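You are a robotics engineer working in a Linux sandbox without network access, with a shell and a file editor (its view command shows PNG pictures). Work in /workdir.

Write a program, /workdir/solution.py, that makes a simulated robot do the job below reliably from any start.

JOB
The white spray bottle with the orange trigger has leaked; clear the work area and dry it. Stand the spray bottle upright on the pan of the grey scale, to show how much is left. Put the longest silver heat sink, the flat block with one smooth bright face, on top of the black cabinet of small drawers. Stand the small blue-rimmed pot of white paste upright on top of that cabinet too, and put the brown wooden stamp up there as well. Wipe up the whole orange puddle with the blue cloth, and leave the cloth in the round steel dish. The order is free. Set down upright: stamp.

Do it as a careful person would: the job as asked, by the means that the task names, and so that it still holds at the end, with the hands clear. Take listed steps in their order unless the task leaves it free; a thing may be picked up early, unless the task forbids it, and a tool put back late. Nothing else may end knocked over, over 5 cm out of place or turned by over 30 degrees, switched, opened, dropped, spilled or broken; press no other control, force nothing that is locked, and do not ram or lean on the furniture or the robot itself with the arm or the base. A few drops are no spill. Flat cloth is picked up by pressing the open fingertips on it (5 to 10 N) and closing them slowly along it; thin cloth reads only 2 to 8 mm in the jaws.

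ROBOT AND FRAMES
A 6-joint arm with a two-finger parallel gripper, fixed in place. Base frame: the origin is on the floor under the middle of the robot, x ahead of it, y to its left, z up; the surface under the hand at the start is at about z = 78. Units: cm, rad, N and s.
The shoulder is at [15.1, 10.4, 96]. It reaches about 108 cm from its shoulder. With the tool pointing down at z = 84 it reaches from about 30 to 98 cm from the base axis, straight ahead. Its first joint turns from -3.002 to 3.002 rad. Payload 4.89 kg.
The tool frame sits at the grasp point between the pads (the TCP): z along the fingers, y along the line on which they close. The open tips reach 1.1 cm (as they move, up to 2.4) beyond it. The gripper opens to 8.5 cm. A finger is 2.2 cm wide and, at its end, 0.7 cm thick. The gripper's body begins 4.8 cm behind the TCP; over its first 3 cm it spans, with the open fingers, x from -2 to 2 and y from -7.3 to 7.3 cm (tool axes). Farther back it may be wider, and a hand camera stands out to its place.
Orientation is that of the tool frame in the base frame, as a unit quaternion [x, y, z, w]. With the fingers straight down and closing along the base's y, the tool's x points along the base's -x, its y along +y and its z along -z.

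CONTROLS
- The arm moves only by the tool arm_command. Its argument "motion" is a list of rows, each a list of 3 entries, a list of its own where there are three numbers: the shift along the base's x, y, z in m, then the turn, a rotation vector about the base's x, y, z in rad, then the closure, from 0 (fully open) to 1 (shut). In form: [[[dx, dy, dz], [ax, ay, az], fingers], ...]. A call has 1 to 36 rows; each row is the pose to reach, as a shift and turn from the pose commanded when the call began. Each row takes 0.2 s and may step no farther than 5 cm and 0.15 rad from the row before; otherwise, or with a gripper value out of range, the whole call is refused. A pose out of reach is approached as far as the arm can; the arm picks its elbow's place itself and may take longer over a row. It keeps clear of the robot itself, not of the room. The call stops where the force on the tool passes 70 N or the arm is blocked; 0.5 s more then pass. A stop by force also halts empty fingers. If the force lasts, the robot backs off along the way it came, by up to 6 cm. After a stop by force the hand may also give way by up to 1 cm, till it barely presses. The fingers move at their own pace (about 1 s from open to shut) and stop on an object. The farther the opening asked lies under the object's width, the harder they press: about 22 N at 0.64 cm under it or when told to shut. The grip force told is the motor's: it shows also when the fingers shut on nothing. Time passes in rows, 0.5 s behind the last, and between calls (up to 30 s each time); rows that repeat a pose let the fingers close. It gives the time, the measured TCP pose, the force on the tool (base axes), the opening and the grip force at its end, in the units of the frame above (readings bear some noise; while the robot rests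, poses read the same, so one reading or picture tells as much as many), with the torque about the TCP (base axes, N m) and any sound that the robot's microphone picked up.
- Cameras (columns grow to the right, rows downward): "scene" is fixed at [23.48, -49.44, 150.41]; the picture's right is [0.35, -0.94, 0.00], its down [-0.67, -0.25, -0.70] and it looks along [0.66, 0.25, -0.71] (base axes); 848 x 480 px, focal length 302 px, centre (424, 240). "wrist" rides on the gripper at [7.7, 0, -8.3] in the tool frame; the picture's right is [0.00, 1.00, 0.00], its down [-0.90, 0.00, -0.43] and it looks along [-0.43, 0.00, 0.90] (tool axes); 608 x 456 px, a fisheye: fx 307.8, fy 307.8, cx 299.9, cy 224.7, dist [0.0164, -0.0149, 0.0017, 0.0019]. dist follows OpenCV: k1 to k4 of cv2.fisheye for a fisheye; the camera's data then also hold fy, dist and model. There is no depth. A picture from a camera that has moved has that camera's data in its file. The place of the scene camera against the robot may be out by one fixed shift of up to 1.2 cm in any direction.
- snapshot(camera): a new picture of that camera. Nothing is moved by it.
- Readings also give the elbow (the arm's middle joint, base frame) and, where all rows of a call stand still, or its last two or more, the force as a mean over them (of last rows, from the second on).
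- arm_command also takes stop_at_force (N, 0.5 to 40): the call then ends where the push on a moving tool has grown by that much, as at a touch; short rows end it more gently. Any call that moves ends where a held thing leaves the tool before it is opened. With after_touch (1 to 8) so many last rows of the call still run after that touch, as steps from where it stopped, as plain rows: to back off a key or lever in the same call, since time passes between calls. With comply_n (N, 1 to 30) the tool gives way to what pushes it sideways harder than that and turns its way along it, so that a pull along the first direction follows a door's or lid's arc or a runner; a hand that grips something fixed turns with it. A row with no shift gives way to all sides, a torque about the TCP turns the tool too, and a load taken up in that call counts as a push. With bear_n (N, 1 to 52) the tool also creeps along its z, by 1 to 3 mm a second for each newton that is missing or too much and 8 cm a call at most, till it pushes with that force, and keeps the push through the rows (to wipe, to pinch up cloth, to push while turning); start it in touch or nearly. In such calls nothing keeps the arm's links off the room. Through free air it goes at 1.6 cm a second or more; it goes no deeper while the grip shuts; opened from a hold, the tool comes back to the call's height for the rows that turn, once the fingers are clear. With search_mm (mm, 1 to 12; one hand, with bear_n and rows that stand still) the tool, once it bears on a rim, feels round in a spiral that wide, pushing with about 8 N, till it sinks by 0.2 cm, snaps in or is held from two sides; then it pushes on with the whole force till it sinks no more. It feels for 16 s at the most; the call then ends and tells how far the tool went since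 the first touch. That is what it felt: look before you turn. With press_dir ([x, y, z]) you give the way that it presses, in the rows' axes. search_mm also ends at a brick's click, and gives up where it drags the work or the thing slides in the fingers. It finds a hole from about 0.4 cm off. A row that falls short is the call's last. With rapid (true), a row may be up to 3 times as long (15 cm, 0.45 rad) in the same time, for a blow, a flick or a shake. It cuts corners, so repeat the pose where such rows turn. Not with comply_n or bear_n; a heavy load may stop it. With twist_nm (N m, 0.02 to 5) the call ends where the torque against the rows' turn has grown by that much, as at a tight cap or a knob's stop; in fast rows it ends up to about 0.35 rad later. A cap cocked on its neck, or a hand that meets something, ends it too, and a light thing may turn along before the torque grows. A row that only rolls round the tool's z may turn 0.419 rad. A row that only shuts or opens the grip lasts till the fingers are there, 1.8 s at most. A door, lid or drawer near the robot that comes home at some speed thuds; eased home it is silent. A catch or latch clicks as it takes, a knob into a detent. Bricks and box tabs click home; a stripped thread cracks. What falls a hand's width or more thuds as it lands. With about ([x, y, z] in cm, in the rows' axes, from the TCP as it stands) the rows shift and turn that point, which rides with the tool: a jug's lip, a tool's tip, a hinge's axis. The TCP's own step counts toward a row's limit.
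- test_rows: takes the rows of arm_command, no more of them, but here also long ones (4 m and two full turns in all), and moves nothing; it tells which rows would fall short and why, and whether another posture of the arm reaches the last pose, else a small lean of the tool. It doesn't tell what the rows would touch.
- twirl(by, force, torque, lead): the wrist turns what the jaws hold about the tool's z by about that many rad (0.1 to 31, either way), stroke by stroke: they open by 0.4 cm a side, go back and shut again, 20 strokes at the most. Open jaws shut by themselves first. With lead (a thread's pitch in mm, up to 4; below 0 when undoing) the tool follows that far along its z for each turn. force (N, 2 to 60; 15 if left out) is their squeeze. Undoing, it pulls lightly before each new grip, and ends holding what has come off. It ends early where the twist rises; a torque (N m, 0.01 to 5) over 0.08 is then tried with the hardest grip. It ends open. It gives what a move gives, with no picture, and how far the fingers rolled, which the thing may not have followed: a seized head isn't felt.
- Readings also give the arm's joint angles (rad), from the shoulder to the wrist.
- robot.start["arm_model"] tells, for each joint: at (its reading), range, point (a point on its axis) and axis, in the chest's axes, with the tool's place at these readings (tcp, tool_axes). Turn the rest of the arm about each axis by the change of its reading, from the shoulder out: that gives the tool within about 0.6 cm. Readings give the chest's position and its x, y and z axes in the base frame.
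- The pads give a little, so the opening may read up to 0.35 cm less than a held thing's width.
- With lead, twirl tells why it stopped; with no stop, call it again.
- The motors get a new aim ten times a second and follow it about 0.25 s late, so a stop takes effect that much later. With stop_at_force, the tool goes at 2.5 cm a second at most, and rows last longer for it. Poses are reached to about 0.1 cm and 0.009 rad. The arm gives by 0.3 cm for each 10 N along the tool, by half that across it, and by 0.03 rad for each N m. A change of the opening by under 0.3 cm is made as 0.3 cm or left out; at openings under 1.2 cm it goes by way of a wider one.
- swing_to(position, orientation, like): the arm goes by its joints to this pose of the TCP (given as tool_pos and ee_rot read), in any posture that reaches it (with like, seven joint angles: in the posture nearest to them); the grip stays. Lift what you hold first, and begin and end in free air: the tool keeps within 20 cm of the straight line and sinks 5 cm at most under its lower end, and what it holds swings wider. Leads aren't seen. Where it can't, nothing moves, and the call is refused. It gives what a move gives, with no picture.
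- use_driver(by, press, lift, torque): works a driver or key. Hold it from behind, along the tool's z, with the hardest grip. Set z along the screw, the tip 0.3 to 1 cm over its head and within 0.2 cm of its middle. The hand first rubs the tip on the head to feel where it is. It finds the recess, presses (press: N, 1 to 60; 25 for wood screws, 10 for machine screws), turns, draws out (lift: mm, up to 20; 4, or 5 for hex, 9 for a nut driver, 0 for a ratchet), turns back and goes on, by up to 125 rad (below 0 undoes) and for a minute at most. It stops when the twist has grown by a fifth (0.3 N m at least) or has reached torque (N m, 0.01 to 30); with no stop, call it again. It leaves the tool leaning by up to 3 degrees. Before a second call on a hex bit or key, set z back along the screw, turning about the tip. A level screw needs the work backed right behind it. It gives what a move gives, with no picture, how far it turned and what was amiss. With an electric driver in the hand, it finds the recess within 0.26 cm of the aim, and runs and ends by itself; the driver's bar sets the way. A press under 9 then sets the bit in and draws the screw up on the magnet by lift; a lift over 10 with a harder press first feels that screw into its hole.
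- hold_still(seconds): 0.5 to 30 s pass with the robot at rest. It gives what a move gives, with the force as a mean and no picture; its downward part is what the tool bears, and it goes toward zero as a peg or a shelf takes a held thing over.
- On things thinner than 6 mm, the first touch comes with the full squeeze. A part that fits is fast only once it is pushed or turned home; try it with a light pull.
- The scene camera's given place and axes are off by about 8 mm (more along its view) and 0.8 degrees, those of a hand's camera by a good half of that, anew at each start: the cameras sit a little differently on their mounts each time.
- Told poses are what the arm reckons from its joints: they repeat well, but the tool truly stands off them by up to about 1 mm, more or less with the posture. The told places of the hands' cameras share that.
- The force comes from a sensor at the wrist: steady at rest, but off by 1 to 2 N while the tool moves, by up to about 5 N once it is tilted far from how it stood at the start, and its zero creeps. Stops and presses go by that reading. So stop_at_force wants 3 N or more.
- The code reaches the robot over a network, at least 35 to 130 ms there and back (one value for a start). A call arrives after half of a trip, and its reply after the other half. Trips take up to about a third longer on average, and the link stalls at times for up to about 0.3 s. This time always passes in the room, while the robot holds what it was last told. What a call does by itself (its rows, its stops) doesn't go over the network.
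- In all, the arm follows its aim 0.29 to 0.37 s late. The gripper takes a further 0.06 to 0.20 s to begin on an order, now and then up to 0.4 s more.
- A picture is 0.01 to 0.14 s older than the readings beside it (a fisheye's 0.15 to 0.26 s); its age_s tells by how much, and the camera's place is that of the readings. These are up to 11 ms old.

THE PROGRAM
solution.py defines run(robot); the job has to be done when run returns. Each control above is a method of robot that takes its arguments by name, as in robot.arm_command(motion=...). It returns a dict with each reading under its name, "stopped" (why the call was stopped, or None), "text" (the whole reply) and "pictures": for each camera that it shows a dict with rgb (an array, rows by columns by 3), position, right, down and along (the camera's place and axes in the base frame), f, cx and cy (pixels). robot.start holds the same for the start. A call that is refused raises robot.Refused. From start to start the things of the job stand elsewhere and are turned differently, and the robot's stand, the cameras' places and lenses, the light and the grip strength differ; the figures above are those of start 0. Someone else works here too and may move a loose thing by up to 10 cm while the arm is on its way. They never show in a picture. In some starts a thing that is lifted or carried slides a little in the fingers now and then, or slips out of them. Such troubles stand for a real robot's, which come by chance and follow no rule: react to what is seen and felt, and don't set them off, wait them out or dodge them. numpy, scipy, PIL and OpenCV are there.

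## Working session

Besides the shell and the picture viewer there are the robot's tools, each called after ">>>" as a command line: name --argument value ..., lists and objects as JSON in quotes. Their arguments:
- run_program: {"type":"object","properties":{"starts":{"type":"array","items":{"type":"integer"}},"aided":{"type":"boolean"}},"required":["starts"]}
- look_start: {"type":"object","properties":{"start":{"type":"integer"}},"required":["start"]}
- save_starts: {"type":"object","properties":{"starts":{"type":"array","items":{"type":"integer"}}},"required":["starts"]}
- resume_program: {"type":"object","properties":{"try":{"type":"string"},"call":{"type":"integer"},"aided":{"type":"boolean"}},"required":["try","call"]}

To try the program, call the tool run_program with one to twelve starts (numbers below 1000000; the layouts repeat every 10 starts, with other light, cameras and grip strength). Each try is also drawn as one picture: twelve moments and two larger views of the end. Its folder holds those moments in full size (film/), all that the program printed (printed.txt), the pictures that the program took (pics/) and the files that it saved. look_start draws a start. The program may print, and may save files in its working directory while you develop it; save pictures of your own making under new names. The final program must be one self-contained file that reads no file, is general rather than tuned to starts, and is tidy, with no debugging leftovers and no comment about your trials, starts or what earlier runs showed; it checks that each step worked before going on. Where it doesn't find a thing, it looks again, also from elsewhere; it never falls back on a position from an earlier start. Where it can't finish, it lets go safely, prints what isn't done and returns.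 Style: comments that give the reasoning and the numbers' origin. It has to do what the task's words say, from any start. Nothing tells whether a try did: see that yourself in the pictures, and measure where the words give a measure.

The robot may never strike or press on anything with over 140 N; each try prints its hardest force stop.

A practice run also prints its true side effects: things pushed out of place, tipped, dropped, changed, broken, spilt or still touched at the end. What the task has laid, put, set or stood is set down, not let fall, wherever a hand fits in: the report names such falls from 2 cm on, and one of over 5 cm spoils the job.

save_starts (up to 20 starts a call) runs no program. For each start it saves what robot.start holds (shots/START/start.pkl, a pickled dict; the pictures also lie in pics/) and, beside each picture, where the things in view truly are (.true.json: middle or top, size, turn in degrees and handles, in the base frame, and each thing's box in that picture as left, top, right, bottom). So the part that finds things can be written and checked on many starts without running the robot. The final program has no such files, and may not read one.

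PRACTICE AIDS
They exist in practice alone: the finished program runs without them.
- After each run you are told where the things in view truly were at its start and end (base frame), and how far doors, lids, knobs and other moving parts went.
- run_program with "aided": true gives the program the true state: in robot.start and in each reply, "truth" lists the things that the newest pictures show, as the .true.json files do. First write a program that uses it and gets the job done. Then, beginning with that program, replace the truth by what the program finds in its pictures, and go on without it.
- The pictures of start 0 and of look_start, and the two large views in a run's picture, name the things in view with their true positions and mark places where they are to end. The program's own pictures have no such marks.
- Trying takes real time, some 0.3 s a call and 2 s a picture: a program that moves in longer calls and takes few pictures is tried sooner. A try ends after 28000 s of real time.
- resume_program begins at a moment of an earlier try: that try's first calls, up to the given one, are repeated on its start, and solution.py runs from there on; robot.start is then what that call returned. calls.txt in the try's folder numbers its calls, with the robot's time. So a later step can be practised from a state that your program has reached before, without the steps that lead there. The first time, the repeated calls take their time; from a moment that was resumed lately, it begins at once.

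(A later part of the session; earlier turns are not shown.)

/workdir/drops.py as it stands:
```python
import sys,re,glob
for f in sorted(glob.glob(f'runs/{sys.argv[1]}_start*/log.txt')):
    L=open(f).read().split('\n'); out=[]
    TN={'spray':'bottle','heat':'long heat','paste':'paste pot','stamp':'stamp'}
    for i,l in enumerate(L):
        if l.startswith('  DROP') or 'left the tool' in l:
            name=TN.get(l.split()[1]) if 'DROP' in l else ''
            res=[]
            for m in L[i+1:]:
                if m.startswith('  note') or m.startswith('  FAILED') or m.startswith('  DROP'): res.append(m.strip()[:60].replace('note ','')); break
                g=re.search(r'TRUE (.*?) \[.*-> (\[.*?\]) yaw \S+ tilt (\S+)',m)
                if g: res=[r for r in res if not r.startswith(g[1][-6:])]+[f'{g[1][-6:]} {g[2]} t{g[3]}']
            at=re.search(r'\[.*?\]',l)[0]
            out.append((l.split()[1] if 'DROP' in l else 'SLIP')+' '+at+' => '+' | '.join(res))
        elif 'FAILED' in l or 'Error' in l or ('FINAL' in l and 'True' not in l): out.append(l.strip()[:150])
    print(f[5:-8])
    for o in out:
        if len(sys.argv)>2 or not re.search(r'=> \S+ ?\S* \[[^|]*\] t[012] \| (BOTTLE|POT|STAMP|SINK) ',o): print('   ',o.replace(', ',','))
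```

>>> run_program --starts '[0,1,2,3,4,5,6,7,8,9]' --aided true

```text
start 0: the program ran to its end; ended at 994 s after 548 calls; force stops 0; side effects: long sink tipped; long sink was dropped, not set down; stamp was dropped, not set down; paste was dropped, not set down; long heat sink was let fall 36 cm into its place; picture: runs/019_start0/film.png
truly, at the start (base frame, cm): bench cleaner bottle middle [48.5, -5.0, 89.2], turned 47.0 degrees; parts scale pan top [71.8, -31.0, 79.8], turned -90.0 degrees; long heat sink middle [61.3, -5.5, 79.4], turned -5.0 degrees; small parts cabinet top top [94.0, 7.0, 108.0], turned -90.0 degrees; thermal paste pot middle [67.6, 14.6, 79.7], turned 129.0 degrees; rubber stamp middle [73.5, 39.5, 81.3], turned -90.0 degrees; microfibre cloth middle [48.1, 39.9, 78.3], its own corners [[31.6, 56.9, 78.3], [31.3, 24.5, 78.4], [63.6, 23.7, 78.3], [63.8, 56.0, 78.5]], 100% lying open; steel dish middle [40.9, -34.4, 80.5], turned -131.0 degrees; bench cleaner bottle trigger middle [46.4, -7.3, 96.0], turned to -0.0 degrees (shut 0.0, open 20.0)
truly, at the end (base frame, cm): 
truly, parts that move: bench cleaner bottle trigger turns from 0 (shut) to 20 (open) degrees: -0 at the start, -0 to -0 on the way, -0 at the end; desk fan vanes turns from 0 (shut) to 180 (open) degrees: 0 at the start, 0 to 0 on the way, 0 at the end; top left small parts cabinet drawer slides from 0 (shut) to 125 (open) mm: 0 at the start, 0 to 0 on the way, 0 at the end; top second small parts cabinet drawer slides from 0 (shut) to 125 (open) mm: 0 at the start, 0 to 0 on the way, 0 at the end; second left small parts cabinet drawer slides from 0 (shut) to 125 (open) mm: 0 at the start, 0 to 0 on the way, 0 at the end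; second second small parts cabinet drawer slides from 0 (shut) to 125 (open) mm: 0 at the start, 0 to 0 on the way, 0 at the end; top third small parts cabinet drawer slides from 0 (shut) to 125 (open) mm: 0 at the start, 0 to 0 on the way, 0 at the end; top right small parts cabinet drawer slides from 0 (shut) to 125 (open) mm: 0 at the start, 0 to 0 on the way, 0 at the end
FAILED heat sink 12 attempts didn't get it there

start 1: the simulator could not run this start; take another

start 2: the simulator could not run this start; take another

start 3: the program ran to its end; ended at 878 s after 490 calls; force stops 0; side effects: paste tipped; stamp tipped; spray tipped; heat sink was pushed out of place; heat sink was pushed out of place; paste was dropped, not set down; picture: runs/019_start3/film.png
truly, at the start (base frame, cm): bench cleaner bottle middle [42.8, -23.4, 89.2], turned 37.0 degrees; parts scale pan top [71.8, -41.0, 79.8], turned -90.0 degrees; long heat sink middle [41.0, -9.5, 79.4], turned 102.0 degrees; small parts cabinet top top [94.0, -3.0, 108.0], turned -90.0 degrees; thermal paste pot middle [82.5, 9.4, 79.7], turned -92.0 degrees; rubber stamp middle [73.5, 29.5, 81.3], turned -90.0 degrees; microfibre cloth middle [48.1, 29.9, 78.3], its own corners [[31.6, 46.9, 78.3], [31.3, 14.5, 78.4], [63.6, 13.7, 78.3], [63.8, 46.0, 78.5]], 100% lying open; steel dish middle [42.5, -46.9, 80.5], turned -170.0 degrees; bench cleaner bottle trigger middle [40.4, -25.2, 96.0], turned to -0.0 degrees (shut 0.0, open 20.0)
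truly, at the end (base frame, cm): bench cleaner bottle middle [68.8, -20.5, 81.5], turned -6.0 degrees; parts scale pan top [71.8, -41.1, 79.8], turned -90.0 degrees; long heat sink middle [93.6, -3.1, 109.4], turned -179.0 degrees; small parts cabinet top top [94.0, -3.0, 108.0], turned -90.0 degrees; thermal paste pot middle [75.2, -14.3, 81.4], turned -159.0 degrees; rubber stamp middle [98.6, 11.0, 109.3], turned -105.0 degrees; microfibre cloth middle [48.1, 29.9, 78.3], its own corners [[31.6, 46.9, 78.3], [31.3, 14.5, 78.4], [63.6, 13.7, 78.3], [63.8, 46.0, 78.5]], 100% lying open; steel dish middle [42.5, -46.9, 80.5], turned -170.0 degrees; top left small parts cabinet drawer middle [93.5, 11.5, 102.8], slid to 0.0 (shut 0.0, open 12.5); top second small parts cabinet drawer middle [93.5, 1.8, 102.8], slid to 0.0 (shut 0.0, open 12.5); top third small parts cabinet drawer middle [93.5, -7.9, 102.8], slid to 0.0 (shut 0.0, open 12.5); second left small parts cabinet drawer middle [93.5, 11.5, 95.5], slid to 0.0 (shut 0.0, open 12.5); second second small parts cabinet drawer middle [93.5, 1.8, 95.5], slid to 0.0 (shut 0.0, open 12.5); second third small parts cabinet drawer middle [93.5, -7.9, 95.5], slid to 0.0 (shut 0.0, open 12.5); top right small parts cabinet drawer middle [93.5, -17.6, 102.8], slid to 0.0 (shut 0.0, open 12.5); third left small parts cabinet drawer middle [93.5, 11.5, 88.2], slid to 0.0 (shut 0.0, open 12.5)
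truly, parts that move: bench cleaner bottle trigger turns from 0 (shut) to 20 (open) degrees: -0 at the start, -0 to -0 on the way, -0 at the end; desk fan vanes turns from 0 (shut) to 180 (open) degrees: 0 at the start, 0 to 0 on the way, 0 at the end; top left small parts cabinet drawer slides from 0 (shut) to 125 (open) mm: 0 at the start, 0 to 0 on the way, 0 at the end; second left small parts cabinet drawer slides from 0 (shut) to 125 (open) mm: 0 at the start, 0 to 0 on the way, 0 at the end; top second small parts cabinet drawer slides from 0 (shut) to 125 (open) mm: 0 at the start, 0 to 0 on the way, 0 at the end; top third small parts cabinet drawer slides from 0 (shut) to 125 (open) mm: 0 at the start, 0 to 0 on the way, 0 at the end; top right small parts cabinet drawer slides from 0 (shut) to 125 (open) mm: 0 at the start, 0 to 0 on the way, 0 at the end; second second small parts cabinet drawer slides from 0 (shut) to 125 (open) mm: 0 at the start, 0 to 0 on the way, 0 at the end
FAILED spray bottle the spray bottle can't be found
FAILED paste pot 12 attempts didn't get it there
FAILED stamp it is out of reach

start 4: the program ran to its end; ended at 544 s after 311 calls; force stops 0; side effects: long sink tipped; long sink was dropped, not set down; stamp was dropped, not set down; paste was dropped, not set down; spray was dropped, not set down; bench cleaner bottle was let fall 7 cm into its place; picture: runs/019_start4/film.png
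truly, at the start (base frame, cm): bench cleaner bottle middle [45.9, -17.8, 89.2], turned 80.0 degrees; parts scale pan top [71.8, -36.0, 79.8], turned -90.0 degrees; long heat sink middle [37.0, -13.2, 79.4], turned -97.0 degrees; small parts cabinet top top [94.0, 2.0, 108.0], turned -90.0 degrees; thermal paste pot middle [76.5, 16.9, 79.7], turned -55.0 degrees; rubber stamp middle [73.5, 34.5, 81.3], turned -90.0 degrees; microfibre cloth middle [48.1, 34.9, 78.3], its own corners [[31.6, 51.8, 78.3], [31.3, 19.5, 78.4], [63.6, 18.7, 78.3], [63.8, 50.9, 78.5]], 100% lying open; steel dish middle [45.0, -33.7, 80.5], turned -116.0 degrees; bench cleaner bottle trigger middle [45.4, -20.9, 96.0], turned to -0.0 degrees (shut 0.0, open 20.0)
truly, at the end (base frame, cm): bench cleaner bottle middle [69.8, -35.1, 91.0], turned 3.0 degrees; parts scale pan top [71.8, -36.0, 79.8], turned -90.0 degrees; long heat sink middle [80.6, -0.7, 83.5], turned 90.0 degrees; small parts cabinet top top [94.0, 2.0, 108.0], turned -90.0 degrees; thermal paste pot middle [93.2, -11.1, 109.7], turned -54.0 degrees; rubber stamp middle [93.1, 14.9, 111.3], turned -118.0 degrees; microfibre cloth middle [48.1, 34.9, 78.3], its own corners [[31.6, 51.8, 78.3], [31.3, 19.5, 78.4], [63.6, 18.7, 78.3], [63.8, 50.9, 78.5]], 100% lying open; steel dish middle [45.0, -33.7, 80.5], turned -116.0 degrees; desk fan vanes middle [83.7, 46.4, 104.5], turned to 0.0 degrees (shut 0.0, open 180.0); top left small parts cabinet drawer middle [93.5, 16.5, 102.8], slid to 0.0 (shut 0.0, open 12.5); second left small parts cabinet drawer middle [93.5, 16.5, 95.5], slid to 0.0 (shut 0.0, open 12.5); desk fan middle [87.4, 48.2, 97.9], turned -65.0 degrees; top second small parts cabinet drawer middle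 [93.5, 6.8, 102.8], slid to -0.0 (shut 0.0, open 12.5); desk fan plug middle [103.8, 30.0, 92.0], turned -90.0 degrees; desk fan speed dial middle [81.1, 45.2, 82.7], turned to 0.0 degrees (shut 0.0, open 120.0); third left small parts cabinet drawer middle [93.5, 16.5, 88.2], slid to 0.0 (shut 0.0, open 12.5)
truly, parts that move: bench cleaner bottle trigger turns from 0 (shut) to 20 (open) degrees: -0 at the start, -0 to -0 on the way, -0 at the end; desk fan vanes turns from 0 (shut) to 180 (open) degrees: 0 at the start, 0 to 0 on the way, 0 at the end; top left small parts cabinet drawer slides from 0 (shut) to 125 (open) mm: 0 at the start, 0 to 0 on the way, 0 at the end; top second small parts cabinet drawer slides from 0 (shut) to 125 (open) mm: 0 at the start, 0 to 0 on the way, -0 at the end; second left small parts cabinet drawer slides from 0 (shut) to 125 (open) mm: 0 at the start, 0 to 0 on the way, 0 at the end; top third small parts cabinet drawer slides from 0 (shut) to 125 (open) mm: 0 at the start, 0 to 0 on the way, 0 at the end; top right small parts cabinet drawer slides from 0 (shut) to 125 (open) mm: 0 at the start, 0 to 0 on the way, 0 at the end; second third small parts cabinet drawer slides from 0 (shut) to 125 (open) mm: 0 at the start, 0 to 0 on the way, 0 at the end
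FAILED heat sink it is out of reach

start 5: the program ran to its end; ended at 929 s after 468 calls; force stops 1, the hardest at 74 N; side effects: long sink tipped; stamp tipped; long sink was dropped, not set down; stamp was dropped, not set down; paste was dropped, not set down; long heat sink was let fall 37 cm into its place; picture: runs/019_start5/film.png
truly, at the start (base frame, cm): bench cleaner bottle middle [40.9, -24.2, 89.2], turned -3.0 degrees; parts scale pan top [71.8, -41.0, 79.8], turned -90.0 degrees; long heat sink middle [59.9, -19.3, 79.4], turned -94.0 degrees; small parts cabinet top top [94.0, -3.0, 108.0], turned -90.0 degrees; thermal paste pot middle [72.9, 20.3, 79.7], turned 104.0 degrees; rubber stamp middle [73.5, 29.5, 81.3], turned -90.0 degrees; microfibre cloth middle [48.1, 29.9, 78.3], its own corners [[31.6, 46.8, 78.3], [31.3, 14.5, 78.4], [63.6, 13.7, 78.3], [63.8, 45.9, 78.5]], 100% lying open; steel dish middle [48.0, -44.4, 80.5], turned -24.0 degrees
truly, at the end (base frame, cm): bench cleaner bottle middle [70.4, -41.2, 91.0], turned 0.0 degrees; long heat sink middle [59.2, -9.7, 79.4], turned -157.0 degrees; small parts cabinet top top [94.0, -3.0, 108.0], turned -90.0 degrees; thermal paste pot middle [93.4, -15.9, 109.7], turned 100.0 degrees; rubber stamp middle [79.9, 11.2, 79.3], turned -19.0 degrees; microfibre cloth middle [48.1, 29.9, 78.3], its own corners [[31.6, 46.8, 78.3], [31.3, 14.5, 78.4], [63.6, 13.7, 78.3], [63.8, 45.9, 78.5]], 100% lying open; steel dish middle [48.0, -44.4, 80.5], turned -24.0 degrees; bench cleaner bottle trigger middle [67.4, -41.2, 97.8], turned to -0.0 degrees (shut 0.0, open 20.0)
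truly, parts that move: bench cleaner bottle trigger turns from 0 (shut) to 20 (open) degrees: -0 at the start, -0 to -0 on the way, -0 at the end; desk fan vanes turns from 0 (shut) to 180 (open) degrees: 0 at the start, 0 to 0 on the way, 0 at the end; top left small parts cabinet drawer slides from 0 (shut) to 125 (open) mm: 0 at the start, 0 to 0 on the way, 0 at the end; second left small parts cabinet drawer slides from 0 (shut) to 125 (open) mm: 0 at the start, 0 to 0 on the way, 0 at the end; top second small parts cabinet drawer slides from 0 (shut) to 125 (open) mm: 0 at the start, 0 to 0 on the way, 0 at the end; top third small parts cabinet drawer slides from 0 (shut) to 125 (open) mm: 0 at the start, 0 to 0 on the way, 0 at the end; top right small parts cabinet drawer slides from 0 (shut) to 125 (open) mm: 0 at the start, 0 to 0 on the way, 0 at the end; second second small parts cabinet drawer slides from 0 (shut) to 125 (open) mm: 0 at the start, 0 to 0 on the way, 0 at the end
FAILED stamp the arm was stopped in row 8: the force on the tool passed its limit at 74 N (the readings are from after the stop); the commanded pose is now the measured one
FAILED heat sink 12 attempts didn't get it there

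start 6: the simulator could not run this start; take another

start 7: the program ran to its end; ended at 767 s after 425 calls; force stops 1, the hardest at 118 N; side effects: long sink tipped; paste tipped; stamp tipped; heat sink was pushed out of place; heat sink was pushed out of place; scale tare was pressed out of turn; picture: runs/019_start7/film.png
truly, at the start (base frame, cm): bench cleaner bottle middle [31.1, -19.6, 89.2], turned 58.0 degrees; parts scale pan top [61.8, -36.0, 79.8], turned -90.0 degrees; long heat sink middle [43.6, -22.1, 79.4], turned 168.0 degrees; small parts cabinet top top [84.0, 2.0, 108.0], turned -90.0 degrees; thermal paste pot middle [39.1, 14.4, 79.7], turned 7.0 degrees; rubber stamp middle [63.5, 34.5, 81.3], turned -90.0 degrees; microfibre cloth middle [38.1, 34.9, 78.3], its own corners [[21.6, 51.8, 78.3], [21.3, 19.5, 78.4], [53.6, 18.7, 78.3], [53.8, 51.0, 78.5]], 100% lying open; steel dish middle [33.7, -42.1, 80.5], turned -154.0 degrees; bench cleaner bottle trigger middle [29.5, -22.2, 96.0], turned to -0.0 degrees (shut 0.0, open 20.0)
truly, at the end (base frame, cm): bench cleaner bottle middle [62.6, -36.0, 91.0], turned 180.0 degrees; long heat sink middle [71.1, -3.5, 79.4], turned 83.0 degrees; small parts cabinet top top [84.0, 2.0, 108.0], turned -90.0 degrees; thermal paste pot middle [71.4, -12.2, 81.2], turned 8.0 degrees; rubber stamp middle [67.8, 39.5, 79.3], turned 55.0 degrees; microfibre cloth middle [38.1, 34.9, 78.3], its own corners [[21.6, 51.8, 78.3], [21.3, 19.5, 78.4], [53.6, 18.7, 78.3], [53.8, 51.0, 78.5]], 100% lying open; steel dish middle [33.1, -43.0, 80.5], turned -152.0 degrees; top right small parts cabinet drawer middle [83.5, -12.6, 102.8], slid to 0.0 (shut 0.0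, open 12.5); top third small parts cabinet drawer middle [83.5, -2.9, 102.8], slid to -0.0 (shut 0.0, open 12.5); bench cleaner bottle trigger middle [65.7, -36.0, 97.8], turned to -0.0 degrees (shut 0.0, open 20.0); second right small parts cabinet drawer middle [83.5, -12.6, 95.5], slid to 0.0 (shut 0.0, open 12.5); top second small parts cabinet drawer middle [83.5, 6.8, 102.8], slid to 0.0 (shut 0.0, open 12.5); second third small parts cabinet drawer middle [83.5, -2.9, 95.5], slid to 0.0 (shut 0.0, open 12.5); second second small parts cabinet drawer middle [83.5, 6.8, 95.5], slid to 0.0 (shut 0.0, open 12.5); third right small parts cabinet drawer middle [83.5, -12.6, 88.2], slid to 0.0 (shut 0.0, open 12.5); top left small parts cabinet drawer middle [83.5, 16.5, 102.8], slid to 0.0 (shut 0.0, open 12.5)
truly, parts that move: bench cleaner bottle trigger turns from 0 (shut) to 20 (open) degrees: -0 at the start, -0 to -0 on the way, -0 at the end; desk fan vanes turns from 0 (shut) to 180 (open) degrees: 0 at the start, 0 to 0 on the way, 0 at the end; top left small parts cabinet drawer slides from 0 (shut) to 125 (open) mm: 0 at the start, 0 to 0 on the way, 0 at the end; top second small parts cabinet drawer slides from 0 (shut) to 125 (open) mm: 0 at the start, 0 to 0 on the way, 0 at the end; second left small parts cabinet drawer slides from 0 (shut) to 125 (open) mm: 0 at the start, 0 to 0 on the way, 0 at the end; second second small parts cabinet drawer slides from 0 (shut) to 125 (open) mm: 0 at the start, 0 to 0 on the way, 0 at the end; third left small parts cabinet drawer slides from 0 (shut) to 125 (open) mm: 0 at the start, 0 to 0 on the way, 0 at the end; top third small parts cabinet drawer slides from 0 (shut) to 125 (open) mm: 0 at the start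, 0 to 0 on the way, -0 at the end
FAILED paste pot the paste pot can't be found
FAILED stamp the stamp can't be found
FAILED heat sink the arm was stopped in row 9: the force on the tool passed its limit at 118 N (the readings are from after the stop); the commanded pose is now the measured one

start 8: the program ran to its end; ended at 1263 s after 699 calls; force stops 0; side effects: long sink tipped; stamp tipped; spray tipped; heat sink was pushed out of place; stamp was dropped, not set down; paste was dropped, not set down; picture: runs/019_start8/film.png
truly, at the start (base frame, cm): bench cleaner bottle middle [33.8, -23.0, 89.2], turned 120.0 degrees; parts scale pan top [66.8, -31.0, 79.8], turned -90.0 degrees; long heat sink middle [56.1, -17.6, 79.4], turned -8.0 degrees; small parts cabinet top top [89.0, 7.0, 108.0], turned -90.0 degrees; thermal paste pot middle [74.4, 3.7, 79.7], turned 13.0 degrees; rubber stamp middle [68.5, 39.5, 81.3], turned -90.0 degrees; microfibre cloth middle [43.1, 39.9, 78.3], its own corners [[26.6, 56.8, 78.3], [26.3, 24.5, 78.4], [58.6, 23.7, 78.3], [58.8, 56.0, 78.5]], 100% lying open; steel dish middle [37.9, -39.2, 80.5], turned -163.0 degrees; bench cleaner bottle trigger middle [35.4, -25.7, 96.0], turned to -0.0 degrees (shut 0.0, open 20.0)
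truly, at the end (base frame, cm): bench cleaner bottle middle [58.3, -46.1, 80.2], turned -81.0 degrees; parts scale pan top [66.8, -31.0, 79.8], turned -90.0 degrees; long heat sink middle [45.3, -17.3, 80.9], turned 27.0 degrees; small parts cabinet top top [89.0, 7.0, 108.0], turned -90.0 degrees; thermal paste pot middle [70.0, 2.7, 79.7], turned -13.0 degrees; rubber stamp middle [72.6, 6.9, 79.3], turned -114.0 degrees; microfibre cloth middle [43.1, 39.9, 78.3], its own corners [[26.6, 56.8, 78.3], [26.4, 24.5, 78.4], [58.6, 23.6, 78.3], [58.8, 55.9, 78.5]], 100% lying open; steel dish middle [37.7, -39.0, 80.5], turned -163.0 degrees; top right small parts cabinet drawer middle [88.5, -7.6, 102.8], slid to 0.0 (shut 0.0, open 12.5); top third small parts cabinet drawer middle [88.5, 2.1, 102.8], slid to 0.0 (shut 0.0, open 12.5); second right small parts cabinet drawer middle [88.5, -7.6, 95.5], slid to 0.0 (shut 0.0, open 12.5); second third small parts cabinet drawer middle [88.5, 2.1, 95.5], slid to 0.0 (shut 0.0, open 12.5); top second small parts cabinet drawer middle [88.5, 11.8, 102.8], slid to 0.0 (shut 0.0, open 12.5); third right small parts cabinet drawer middle [88.5, -7.6, 88.2], slid to 0.0 (shut 0.0, open 12.5); third third small parts cabinet drawer middle [88.5, 2.1, 88.2], slid to 0.0 (shut 0.0, open 12.5); second second small parts cabinet drawer middle [88.5, 11.8, 95.5], slid to 0.0 (shut 0.0, open 12.5)
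truly, parts that move: bench cleaner bottle trigger turns from 0 (shut) to 20 (open) degrees: -0 at the start, -0 to -0 on the way, -0 at the end; top left small parts cabinet drawer slides from 0 (shut) to 125 (open) mm: 0 at the start, 0 to 0 on the way, 0 at the end; desk fan vanes turns from 0 (shut) to 180 (open) degrees: 0 at the start, 0 to 0 on the way, 0 at the end; top second small parts cabinet drawer slides from 0 (shut) to 125 (open) mm: 0 at the start, 0 to 0 on the way, 0 at the end; second left small parts cabinet drawer slides from 0 (shut) to 125 (open) mm: 0 at the start, 0 to 0 on the way, 0 at the end; second second small parts cabinet drawer slides from 0 (shut) to 125 (open) mm: 0 at the start, 0 to 0 on the way, 0 at the end; top third small parts cabinet drawer slides from 0 (shut) to 125 (open) mm: 0 at the start, 0 to 0 on the way, 0 at the end; third left small parts cabinet drawer slides from 0 (shut) to 125 (open) mm: 0 at the start, 0 to 0 on the way, -0 at the end
FAILED spray bottle the spray bottle can't be found
FAILED paste pot 12 attempts didn't get it there
FAILED stamp 12 attempts didn't get it there
FAILED heat sink it is out of reach

start 9: the simulator could not run this start; take another
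```

```bash
cd /workdir; ls runs | grep 019; python3 drops.py 019 all | cut -c1-210; du -sh runs; df -h /workdir | tail -1
```

```text
019_start0
019_start1
019_start2
019_start3
019_start4
019_start5
019_start6
019_start7
019_start8
019_start9
019_start0
    spray [50.3,-14.9,109.2] => bottle [49.7,-13.4,89.2] t0 | BOTTLE [50.5,-12.7,78.0] 41 0.8
    spray [68.9,-24.4,109.2] => bottle [68.5,-23.4,91.0] t0 | BOTTLE_LEFT [41.6,-20.9,78.0] -212 0.7
    paste [65.2,14.7,113.6] => te pot [66.0,16.3,79.7] t0 | POT [65.9,16.3,78.0] 0 0.74
    paste [63.8,16.4,117.5] => te pot [63.8,17.3,79.7] t0 | POT [63.6,17.3,78.0] 0 0.78
    stamp [68.9,7.3,120.5] =>  stamp [80.3,6.5,79.3] t91 | STAMP_FLAT [80.7,6.4,78.0] -189 0.65
    stamp [61.3,9.2,104.5] =>  stamp [66.5,8.4,80.1] t106 | STAMP_ON_EDGE [66.1,8.5,78.0] -9 0.86
    heat [65.6,8.5,117.7] => SINK [66.9,6.4,78.0] -1 0.92
    FAILED heat sink 12 attempts didn't get it there
    FINAL heat sink False
019_start1
    spray [67.8,-34.0,109.2] => bottle [65.4,-32.5,91.0] t0 | BOTTLE_LEFT [41.5,-26.1,78.0] -205 0.71
    spray [68.3,-33.8,111.0] => FAILED spray bottle the spray bottle can't be found
    FAILED spray bottle the spray bottle can't be found
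    paste [77.0,26.7,103.3] => te pot [77.4,26.6,79.7] t0 | POT [77.4,26.7,78.0] 0 0.8
    paste [75.5,27.7,113.6] => te pot [75.3,26.7,79.7] t0 | POT [75.3,26.7,78.0] 0 0.82
    stamp [73.0,30.7,120.5] =>  stamp [72.3,42.5,79.3] t91 | STAMP_ON_EDGE [71.7,42.3,78.0] 325 0.77
    stamp [61.0,4.7,112.5] =>  stamp [65.8,5.0,79.3] t91 | STAMP_FLAT [65.4,4.9,78.0] 4 0.89
    SLIP [71.2,14.5,85.6] =>  stamp [70.5,14.2,79.3] t91 | STAMP_FLAT [70.1,14.2,78.0] 7 0.9
019_start2
    spray [36.9,-21.5,109.2] => bottle [11.3,-59.1,2.2] t95 | FAILED spray bottle the spray bottle can't be found
    FAILED spray bottle the spray bottle can't be found
    paste [62.8,20.7,97.6] => te pot [63.1,20.4,79.7] t0 | POT [63.1,20.4,78.0] 0 0.76
    paste [69.3,-5.5,117.5] => te pot [61.1,19.8,79.7] t0 | POT [61.1,19.8,78.0] 0 0.78
    SLIP [60.9,20.4,117.1] => te pot [61.1,19.8,79.7] t0 | POT [61.1,19.8,78.0] 0 0.78
    stamp [61.8,34.2,96.6] =>  stamp [61.8,34.2,81.3] t0 | STAMP [61.9,34.2,78.0] -28 0.85
    stamp [60.0,34.0,120.5] =>  stamp [82.8,26.4,80.1] t106 | STAMP_ON_EDGE [82.5,26.3,78.0] 13 0.84
    FAILED stamp the arm was stopped in row 8: the force on the tool passed its limit at 112 N (the readings are from after the stop); the commanded pose 
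    SLIP [46.3,-16.5,85.8] => 
019_start3
    spray [67.6,-30.5,109.2] => bottle [54.8,-25.3,89.2] t0 | BOTTLE [55.8,-24.8,78.0] 28 0.82
    SLIP [64.9,-26.7,109.2] => bottle [54.8,-25.3,89.2] t0 | BOTTLE [55.8,-24.8,78.0] 28 0.82
    SLIP [55.2,-25.0,104.7] => BOTTLE [55.8,-24.9,78.0] 28 0.78
    spray [67.6,-30.5,109.2] => bottle [72.2,-20.7,82.0] t90 | BOTTLE_LEFT [42.0,-30.4,78.0] -189 0.65
    FAILED spray bottle the spray bottle can't be found
    paste [77.3,5.9,117.5] => te pot [77.4,5.8,79.7] t0 | POT [77.3,5.7,78.0] 0 0.78
    paste [77.6,-11.9,117.5] => bottle [68.8,-20.5,81.5] t91 | te pot [75.2,-14.3,81.4] t51 | POT [75.4,-14.3,78.0] 0 0.51
    FAILED paste pot 12 attempts didn't get it there
    stamp [93.2,9.9,120.5] =>  stamp [98.6,11.0,109.3] t91 | STAMP_FLAT [98.3,11.1,108.0] -14 0.84
    FAILED stamp it is out of reach
    heat [46.0,-5.9,117.7] => t sink [46.9,-6.3,79.4] t0 | SINK [47.0,-6.4,78.0] -68 0.94
    heat [46.2,-4.4,117.7] => t sink [45.9,-4.8,79.4] t0 | SINK [46.0,-4.9,78.0] -71 0.98
    FINAL spray bottle False
    FINAL paste pot False
    FINAL stamp False
019_start4
    spray [71.1,-36.1,109.2] => bottle [69.8,-35.1,91.0] t0 | BOTTLE [71.1,-35.0,79.8] 2 0.8
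    paste [76.7,6.0,117.5] => te pot [79.2,4.2,79.7] t0 | POT [79.2,4.2,78.0] 0 0.81
    paste [77.1,4.2,117.5] => te pot [78.5,9.6,79.7] t0 | POT [78.6,9.6,78.0] 0 0.79
    stamp [74.8,27.3,120.5] =>  stamp [82.6,12.1,81.3] t0 | STAMP [82.9,12.1,78.0] 34 0.86
    stamp [79.0,13.8,120.5] =>  stamp [74.4,8.3,80.1] t106 | STAMP_ON_EDGE [74.4,7.9,78.0] 69 0.87
    heat [71.4,5.6,117.7] => t sink [72.1,7.6,79.4] t0 | SINK [72.2,7.6,78.0] -43 0.97
    heat [86.1,3.6,117.7] => t sink [80.6,-0.7,83.5] t90 | SINK_ON_SIDE [95.8,1.6,108.0] -95 0.51
    FAILED heat sink it is out of reach
    FINAL heat sink False
019_start5
    spray [62.1,-34.7,109.2] => bottle [46.0,-20.7,80.2] t95 | t sink [60.2,-19.0,79.4] t0 | BOTTLE_LEFT [46.8,-20.4,78.0] 135 0.74
    spray [46.0,-15.8,109.2] => bottle [47.3,-19.6,89.2] t0 | BOTTLE [48.1,-20.1,78.0] -48 0.81
    paste [71.1,18.9,97.6] => te pot [71.4,19.1,79.7] t0 | POT [71.1,19.2,78.0] 0 0.83
    paste [69.0,18.6,109.6] => te pot [69.3,19.2,79.7] t0 | POT [69.1,19.3,78.0] 0 0.82
    stamp [71.4,29.2,108.6] =>  stamp [77.9,29.9,79.3] t91 | STAMP_FLAT [77.3,29.5,78.0] 56 0.68
    FAILED stamp the arm was stopped in row 8: the force on the tool passed its limit at 74 N (the readings are from after the stop); the commanded pose i
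    heat [60.9,-14.1,117.7] => t sink [59.2,-9.7,79.4] t180 | SINK [59.0,-9.7,78.0] 23 0.97
    FAILED heat sink 12 attempts didn't get it there
    FINAL stamp False
    FINAL heat sink False
019_start6
    spray [68.1,-26.4,109.2] => bottle [67.5,-23.0,89.2] t0 | BOTTLE [66.7,-23.3,78.0] -151 0.83
    spray [67.1,-23.1,109.2] => BOTTLE [66.5,-23.2,78.0] -148 0.82
    paste [89.8,-9.6,117.5] => te pot [87.0,-6.9,109.7] t0 | POT [86.9,-6.9,108.0] 0 0.77
    paste [84.6,-6.9,120.5] => te pot [77.2,-12.2,79.7] t0 | POT [77.2,-12.1,78.0] 0 0.82
019_start7
    spray [59.7,-32.3,109.2] => bottle [46.9,-42.9,81.4] t91 | l dish [33.1,-43.0,80.5] t0 | BOTTLE_RIGHT [31.4,-26.0,78.0] -155 0.6
    spray [55.3,-21.0,109.2] => bottle [54.3,-17.2,89.2] t0 | BOTTLE [53.6,-16.5,78.0] 143 0.86
    paste [76.7,-6.4,117.5] => te pot [69.9,-12.2,81.2] t90 | FAILED paste pot the paste pot can't be found
    FAILED paste pot the paste pot can't be found
    stamp [61.6,34.0,104.6] =>  stamp [67.8,39.5,79.3] t91 | FAILED stamp the stamp can't be found
    FAILED stamp the stamp can't be found
    heat [69.4,-0.5,117.7] => t sink [71.1,-3.5,79.4] t180 | te pot [71.4,-12.2,81.2] t90 | SINK [71.0,-3.4,78.0] -96 0.84
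    FAILED heat sink the arm was stopped in row 9: the force on the tool passed its limit at 118 N (the readings are from after the stop); the commanded p
    FINAL paste pot the paste pot can't be found
    FINAL stamp the stamp can't be found
    FINAL heat sink False
019_start8
    spray [59.9,-29.9,109.2] => bottle [58.3,-46.1,80.2] t93 | FAILED spray bottle the spray bottle can't be found
    FAILED spray bottle the spray bottle can't be found
    paste [72.2,4.3,117.5] => te pot [71.3,3.8,79.7] t0 | POT [71.2,3.7,78.0] 0 0.83
    paste [69.2,2.7,97.6] => te pot [69.5,2.8,79.7] t0 | POT [69.4,2.7,78.0] 0 0.8
    FAILED paste pot 12 attempts didn't get it there
    stamp [78.5,21.5,120.5] =>  stamp [39.8,26.9,79.8] t91 | STAMP_FLAT [40.1,27.2,78.0] 237 0.78
    stamp [68.5,18.3,120.5] =>  stamp [72.4,6.9,79.3] t91 | STAMP_FLAT [72.8,6.6,78.0] 151 0.88
    FAILED stamp 12 attempts didn't get it there
    heat [44.9,-17.0,109.7] => t sink [45.3,-17.3,80.9] t90 | SINK_ON_SIDE [87.1,12.6,108.0] -93 0.47
    FAILED heat sink it is out of reach
    FINAL spray bottle the spray bottle can't be found
    FINAL paste pot False
    FINAL stamp False
    FINAL heat sink False
019_start9
    spray [49.9,-21.2,109.2] => bottle [50.2,-21.7,89.2] t0 | BOTTLE [51.1,-22.0,78.0] 344 0.83
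    spray [59.4,-33.1,109.2] => bottle [43.4,-33.4,82.1] t85 | BOTTLE_LEFT [41.3,-25.3,78.0] -171 0.6
    FAILED spray bottle the spray bottle can't be found
    paste [77.3,1.9,117.5] => te pot [77.9,2.7,79.7] t0 | POT [77.6,2.6,78.0] 0 0.79
    paste [75.4,2.1,117.5] => te pot [75.8,3.0,81.2] t90 | POT_ON_SIDE [75.6,3.0,78.0] 110 0.71
3.2G	runs
/dev/vda        252G  4.6G   77G   6% /
```

```bash
cd /workdir && cat build.sh && wc -l src/*.py && cat src/head.py src/arm.py
```

```text
#!/bin/bash
# usage: build.sh main_file [dev]
cd /workdir; cat src/head.py src/arm.py src/vision.py src/calib.py src/scene.py src/job.py $( [ -f src/cloth.py ] && echo src/cloth.py ) src/$1.py $( [ -n "$2" ] && echo src/devwrap.py ) > solution.py; python3 -m py_compile solution.py && wc -l solution.py
   71 src/aided.py
  222 src/arm.py
   54 src/calib.py
  201 src/cloth.py
   40 src/devwrap.py
   22 src/exp1.py
   66 src/exp2.py
   27 src/exp3.py
    8 src/exp4.py
   43 src/exp5.py
   58 src/head.py
   14 src/head0.py
  212 src/job.py
   29 src/main.py
   17 src/main_cloth.py
   11 src/main_rigid.py
  246 src/scene.py
   40 src/stress.py
  390 src/vision.py
 1771 total
"""Clears and dries the bench after the spray bottle has leaked.

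The wrist camera surveys the bench, and each thing is found by matching a simple solid model of
it to the pictures' colours. The bottle goes onto the scale; the heat sink, the pot and the stamp
go onto the cabinet. The cloth is gathered into a wad, wipes up the puddle and is left in the dish.

Units are cm, N and degrees, in the base frame.
"""
import itertools
import math
from dataclasses import dataclass
from typing import NamedTuple

import cv2
import numpy as np
from scipy import ndimage
from scipy.optimize import least_squares
from scipy.spatial.distance import cdist
from scipy.spatial.transform import Rotation

# From the description of the robot and its place.
BENCH_Z = 78.0
FULL_GAP = 8.5
EMPTY_GAP = 0.15        # shut jaws read 0; even thin cloth keeps them 0.2 cm apart
MAX_ROWS = 36
ROW_TURN = 7.5          # a row may turn by 0.15 rad, which is 8.6 degrees

HIGH = BENCH_Z + 45     # the TCP's height for travel: the fingertips clear the 41 cm fan
HUB = np.array([55.0, 0.0, HIGH])       # the middle of the arm's reach, where any heading is possible
BENCH_RED, BENCH_BLUE = -0.21, 0.02     # the teal bench's log(R/G) and log(B/G) in neutral light


class Failed(Exception):
    """A step that can't be finished; the message says why."""


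class Lost(Exception):
    """What was held has slipped out of the fingers."""


def wrap(degrees):
    return (degrees + 180) % 360 - 180


def turn_z(degrees):
    c, s = math.cos(math.radians(degrees)), math.sin(math.radians(degrees))
    return np.array([[c, -s, 0], [s, c, 0], [0, 0, 1]])


def turn_y(degrees):
    c, s = math.cos(math.radians(degrees)), math.sin(math.radians(degrees))
    return np.array([[c, 0, s], [0, 1, 0], [-s, 0, c]])


def level_distance(a, b):
    return math.hypot(a[0] - b[0], a[1] - b[1])


# --------------------------------------------------------------------------------------
# The arm
# --------------------------------------------------------------------------------------
class Pose(NamedTuple):
    """A pose of the TCP whose jaws close along a level line.

    yaw is the heading in degrees (0: jaws along the base's y, camera toward the robot). It is
    not wrapped, because it stands for the last joint's winding. lean, in degrees, swings the
    fingers from straight down toward that heading.
    """
    p: np.ndarray
    yaw: float = 0.0
    lean: float = 0.0

    @property
    def rot(self):
        """The tool's axes as columns."""
        return turn_z(self.yaw) @ turn_y(-self.lean) @ np.diag([-1.0, 1.0, -1.0])

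    def shifted(self, x=0.0, y=0.0, z=0.0):
        return self._replace(p=self.p + (x, y, z))

    def at_height(self, z):
        return self.shifted(z=z - self.p[2])

    def backed(self, distance):
        """The pose drawn back along the fingers."""
        return self._replace(p=self.p - distance * self.rot[:, 2])

    def toward(self, other, share):
        return Pose(*(a + (b - a) * share for a, b in zip(self, other)))


def pose(x, y, z, yaw=0.0, lean=0.0):
    return Pose(np.array([x, y, z], float), yaw, lean)


def tip_reach(gap):
    """How far the fingertips pass the TCP: 1.1 cm wide open, 2.4 cm shut, on their links' arc."""
    return 2.4 - 1.3 * (gap / FULL_GAP) ** 3


class Kinematics:
    """Closed-form posture (elbow up, wrist down) of the arm that robot.start describes."""

    def __init__(self, start):
        model = start["arm_model"]
        point = np.array(model["point"]) + start["chest position"]
        axis = np.array(model["axis"])
        tcp = np.array(model["tcp"]) + start["chest position"]
        side = axis[1]

        def in_plane(v):
            return np.linalg.norm(v - (v @ side) * side)

        self.base = point[0]
        self.upper = in_plane(point[3] - point[1])
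        self.fore = in_plane(point[4] - point[3])
        self.offset = (point[5] - point[0]) @ side
        self.wrist = abs((point[6] - point[5]) @ axis[5])
        self.hand = (tcp - point[5]) @ axis[6]
        self.roll_limit = np.degrees(model["range"][6][1])
        self.elbow_range = model["range"][3]

    def links(self, at):
        """Balls (x, y, z, radius) along the wrist and forearm, or None if `at` is out of reach."""
        tool_x, _, tool_z = at.rot.T
        wrist2 = at.p - self.hand * tool_z
        dx, dy = (wrist2 - self.base)[:2]
        radius = math.hypot(dx, dy)
        if radius < self.offset + 8:
            return None
        swing = math.atan2(dy, dx) - math.asin(self.offset / radius)
        out = np.array([math.cos(swing), math.sin(swing), 0.0])
        side = np.array([-out[1], out[0], 0.0])
        bend = np.cross(side, tool_z)
        if np.linalg.norm(bend) < 0.4:                      # near the wrist's singular line
            return None
        bend /= np.linalg.norm(bend)
        roll = math.degrees(math.atan2(np.cross(bend, tool_x) @ tool_z, bend @ tool_x))
        plain = math.degrees(swing) - at.yaw                # the roll if the hand were upright
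        if abs(plain + wrap(roll - plain)) > self.roll_limit - 4:
            return None
        wrist1 = wrist2 + self.wrist * bend
        span = wrist1 - self.offset * side - self.base
        length = np.linalg.norm(span)
        cosine = (length ** 2 - self.upper ** 2 - self.fore ** 2) / (2 * self.upper * self.fore)
        if not math.cos(self.elbow_range[1] - 0.1) < cosine < math.cos(self.elbow_range[0] + 0.25):
            return None
        rise = math.atan2(span[2], span @ out) + math.acos(
            (self.upper ** 2 + length ** 2 - self.fore ** 2) / (2 * self.upper * length))
        elbow = self.base + self.upper * (math.cos(rise) * out + [0, 0, math.sin(rise)])
        end = self.base + span
        # The hand has to stay off the arm's own column, shoulder and upper arm (radius 6 to 7.5).
        own = [self.base + (0, 0, h) for h in (-16, -8, 0)]
        own += [self.base + self.offset * side + (elbow - self.base) * s for s in np.linspace(0, 1, 7)]
        hand = [wrist1, wrist2, at.backed(16).p, at.backed(6).p, at.p + 8.4 * tool_x - 11 * tool_z]
        if cdist(own, hand).min() < 13.0:
            return None
        centres = [wrist2, wrist2 - 3 * tool_z, wrist1, wrist1 + 3 * bend, end, end - 3 * side]
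        centres += [end + (elbow - end) * s for s in (0.2, 0.4, 0.6)]
        return np.column_stack([centres, np.full(len(centres), 4.6)])

    def reaches(self, at):
        return self.links(at) is not None


def hand_balls(at, gap):
    """Balls (x, y, z, radius) that cover the fingers, the gripper's body and its two boxes."""
    half, tip = gap / 2, tip_reach(gap)
    balls = [(0, 0, -z, 4.0) for z in (11, 14, 17, 20)]
    balls += [(0, 0, -7, 2.6), (8.4, 0, -11, 3.0), (-4, 0, -11.5, 2.2)]
    for s in (-1, 1):
        balls += [(x, s * (half + 0.4), z, 0.6) for x in (-0.6, 0.6) for z in (tip - 0.6, tip - 2.0)]
        balls += [(0, s * (half + 1.2), tip - 4.3, 1.5), (0, s * (3.2 + 0.55 * half), -5.8, 2.0)]
    balls = np.array(balls, float)
    balls[:, :3] = at.p + balls[:, :3] @ at.rot.T
    return balls


class Arm:
    """Moves by arm_command and keeps the newest readings."""

    def __init__(self, robot):
        self.robot = robot
        self.kinematics = Kinematics(robot.start)
        self.reading = robot.start
        self.closure = 0.0
        self.holding = False

    @property
    def pose(self):
        joints = self.reading["joint angles"]
        wound = math.degrees(joints[0] - joints[6])
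        _, tool_y, tool_z = Rotation.from_quat(self.reading["ee_rot"]).as_matrix().T
        yaw = wound + wrap(math.degrees(math.atan2(-tool_y[0], tool_y[1])) - wound)
        lean = math.degrees(math.atan2(tool_z @ turn_z(yaw)[:, 0], -tool_z[2]))
        return Pose(np.array(self.reading["tool_pos"], float), yaw, lean)

    @property
    def gap(self):
        return self.reading["finger_gap"]

    def command(self, rows, **options):
        self.reading = self.robot.arm_command(motion=rows, **options)
        stopped = self.reading["stopped"]
        if self.holding and ("left the tool" in (stopped or "") or self.gap < EMPTY_GAP):
            self.holding = False
            raise Lost
        return stopped

    def _turn_to(self, at):
        return (Rotation.from_matrix(at.rot) * Rotation.from_quat(self.reading["ee_rot"]).inv()).as_rotvec()

    def move(self, *targets, step=4.0, **options):
        """Goes through the targets in rows of `step` cm at most; returns why it stopped early."""
        askew = self._turn_to(self.pose)        # left over from a stop, or from a pose out of reach
        if np.linalg.norm(askew) > 0.017:
            count = math.ceil(np.linalg.norm(askew) / math.radians(ROW_TURN))
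            self.command([[[0, 0, 0], (askew * (k + 1) / count).tolist(), self.closure] for k in range(count)])
        poses, last = [], self.pose
        for target in targets:
            turn = math.hypot(target.yaw - last.yaw, target.lean - last.lean)
            count = math.ceil(max(np.linalg.norm(target.p - last.p) / step, turn / ROW_TURN) - 0.01)
            poses += [last.toward(target, (k + 1) / count) for k in range(count)]
            last = target
        for first in range(0, len(poses), MAX_ROWS):
            here = self.pose.p
            stopped = self.command([[((at.p - here) / 100).tolist(), self._turn_to(at).tolist(), self.closure]
                                    for at in poses[first:first + MAX_ROWS]], **options)
            if stopped:
                return stopped
        return None

    def raised(self, at, z=HIGH):
        """The pose lifted to the height z, or as far toward it as the arm reaches."""
        while z > at.p[2] and not self.kinematics.reaches(at.at_height(z)):
            z -= 1.0
        return at.at_height(max(z, at.p[2]))

    def reaches_between(self, start, end):
        return all(self.kinematics.reaches(start.toward(end, share)) for share in np.linspace(0.1, 0.9, 9))

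    def travel(self, target, z=HIGH, by=()):
        """Rises to the height z, crosses there and comes down on the target.

        `by` lists places (x, y) to pass, the best first; the first one within reach is taken.
        """
        start, end = self.raised(self.pose, z), self.raised(target, z)
        middle = start.toward(end, 0.5)
        for place in [*by, middle.p[:2], HUB[:2]]:
            via = middle._replace(p=np.append(place, middle.p[2]))
            if self.reaches_between(start, via) and self.reaches_between(via, end):
                break
        stopped = self.move(start, via, end, target)
        if stopped:
            raise Failed(f"the arm was {stopped}")

    def set_gap(self, gap):
        self.closure, self.holding = 1 - gap / FULL_GAP, False
        self.command([[[0, 0, 0], [0, 0, 0], self.closure]])

    def grip(self, closures=(1.0,), **options):
        """Shuts the jaws, by way of these closures."""
        self.closure = 1.0
        self.command([[[0, 0, 0], [0, 0, 0], closure] for closure in closures], **options)
        self.holding = self.gap > EMPTY_GAP

    def settle(self):
        """Lets the arm come to rest: a fisheye picture is up to 0.26 s older than its readings."""
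        self.reading = self.robot.hold_still(seconds=0.5)

    def let_go_safely(self):
        """Lowers whatever is held until something bears it, opens and draws back."""
        if self.holding:
            self.holding = False
            self.move(self.pose.at_height(BENCH_Z + 2.5), step=0.5, stop_at_force=4)
        if self.closure:
            self.set_gap(FULL_GAP)
        self.move(self.pose.backed(5), self.raised(self.pose.backed(5)))
```

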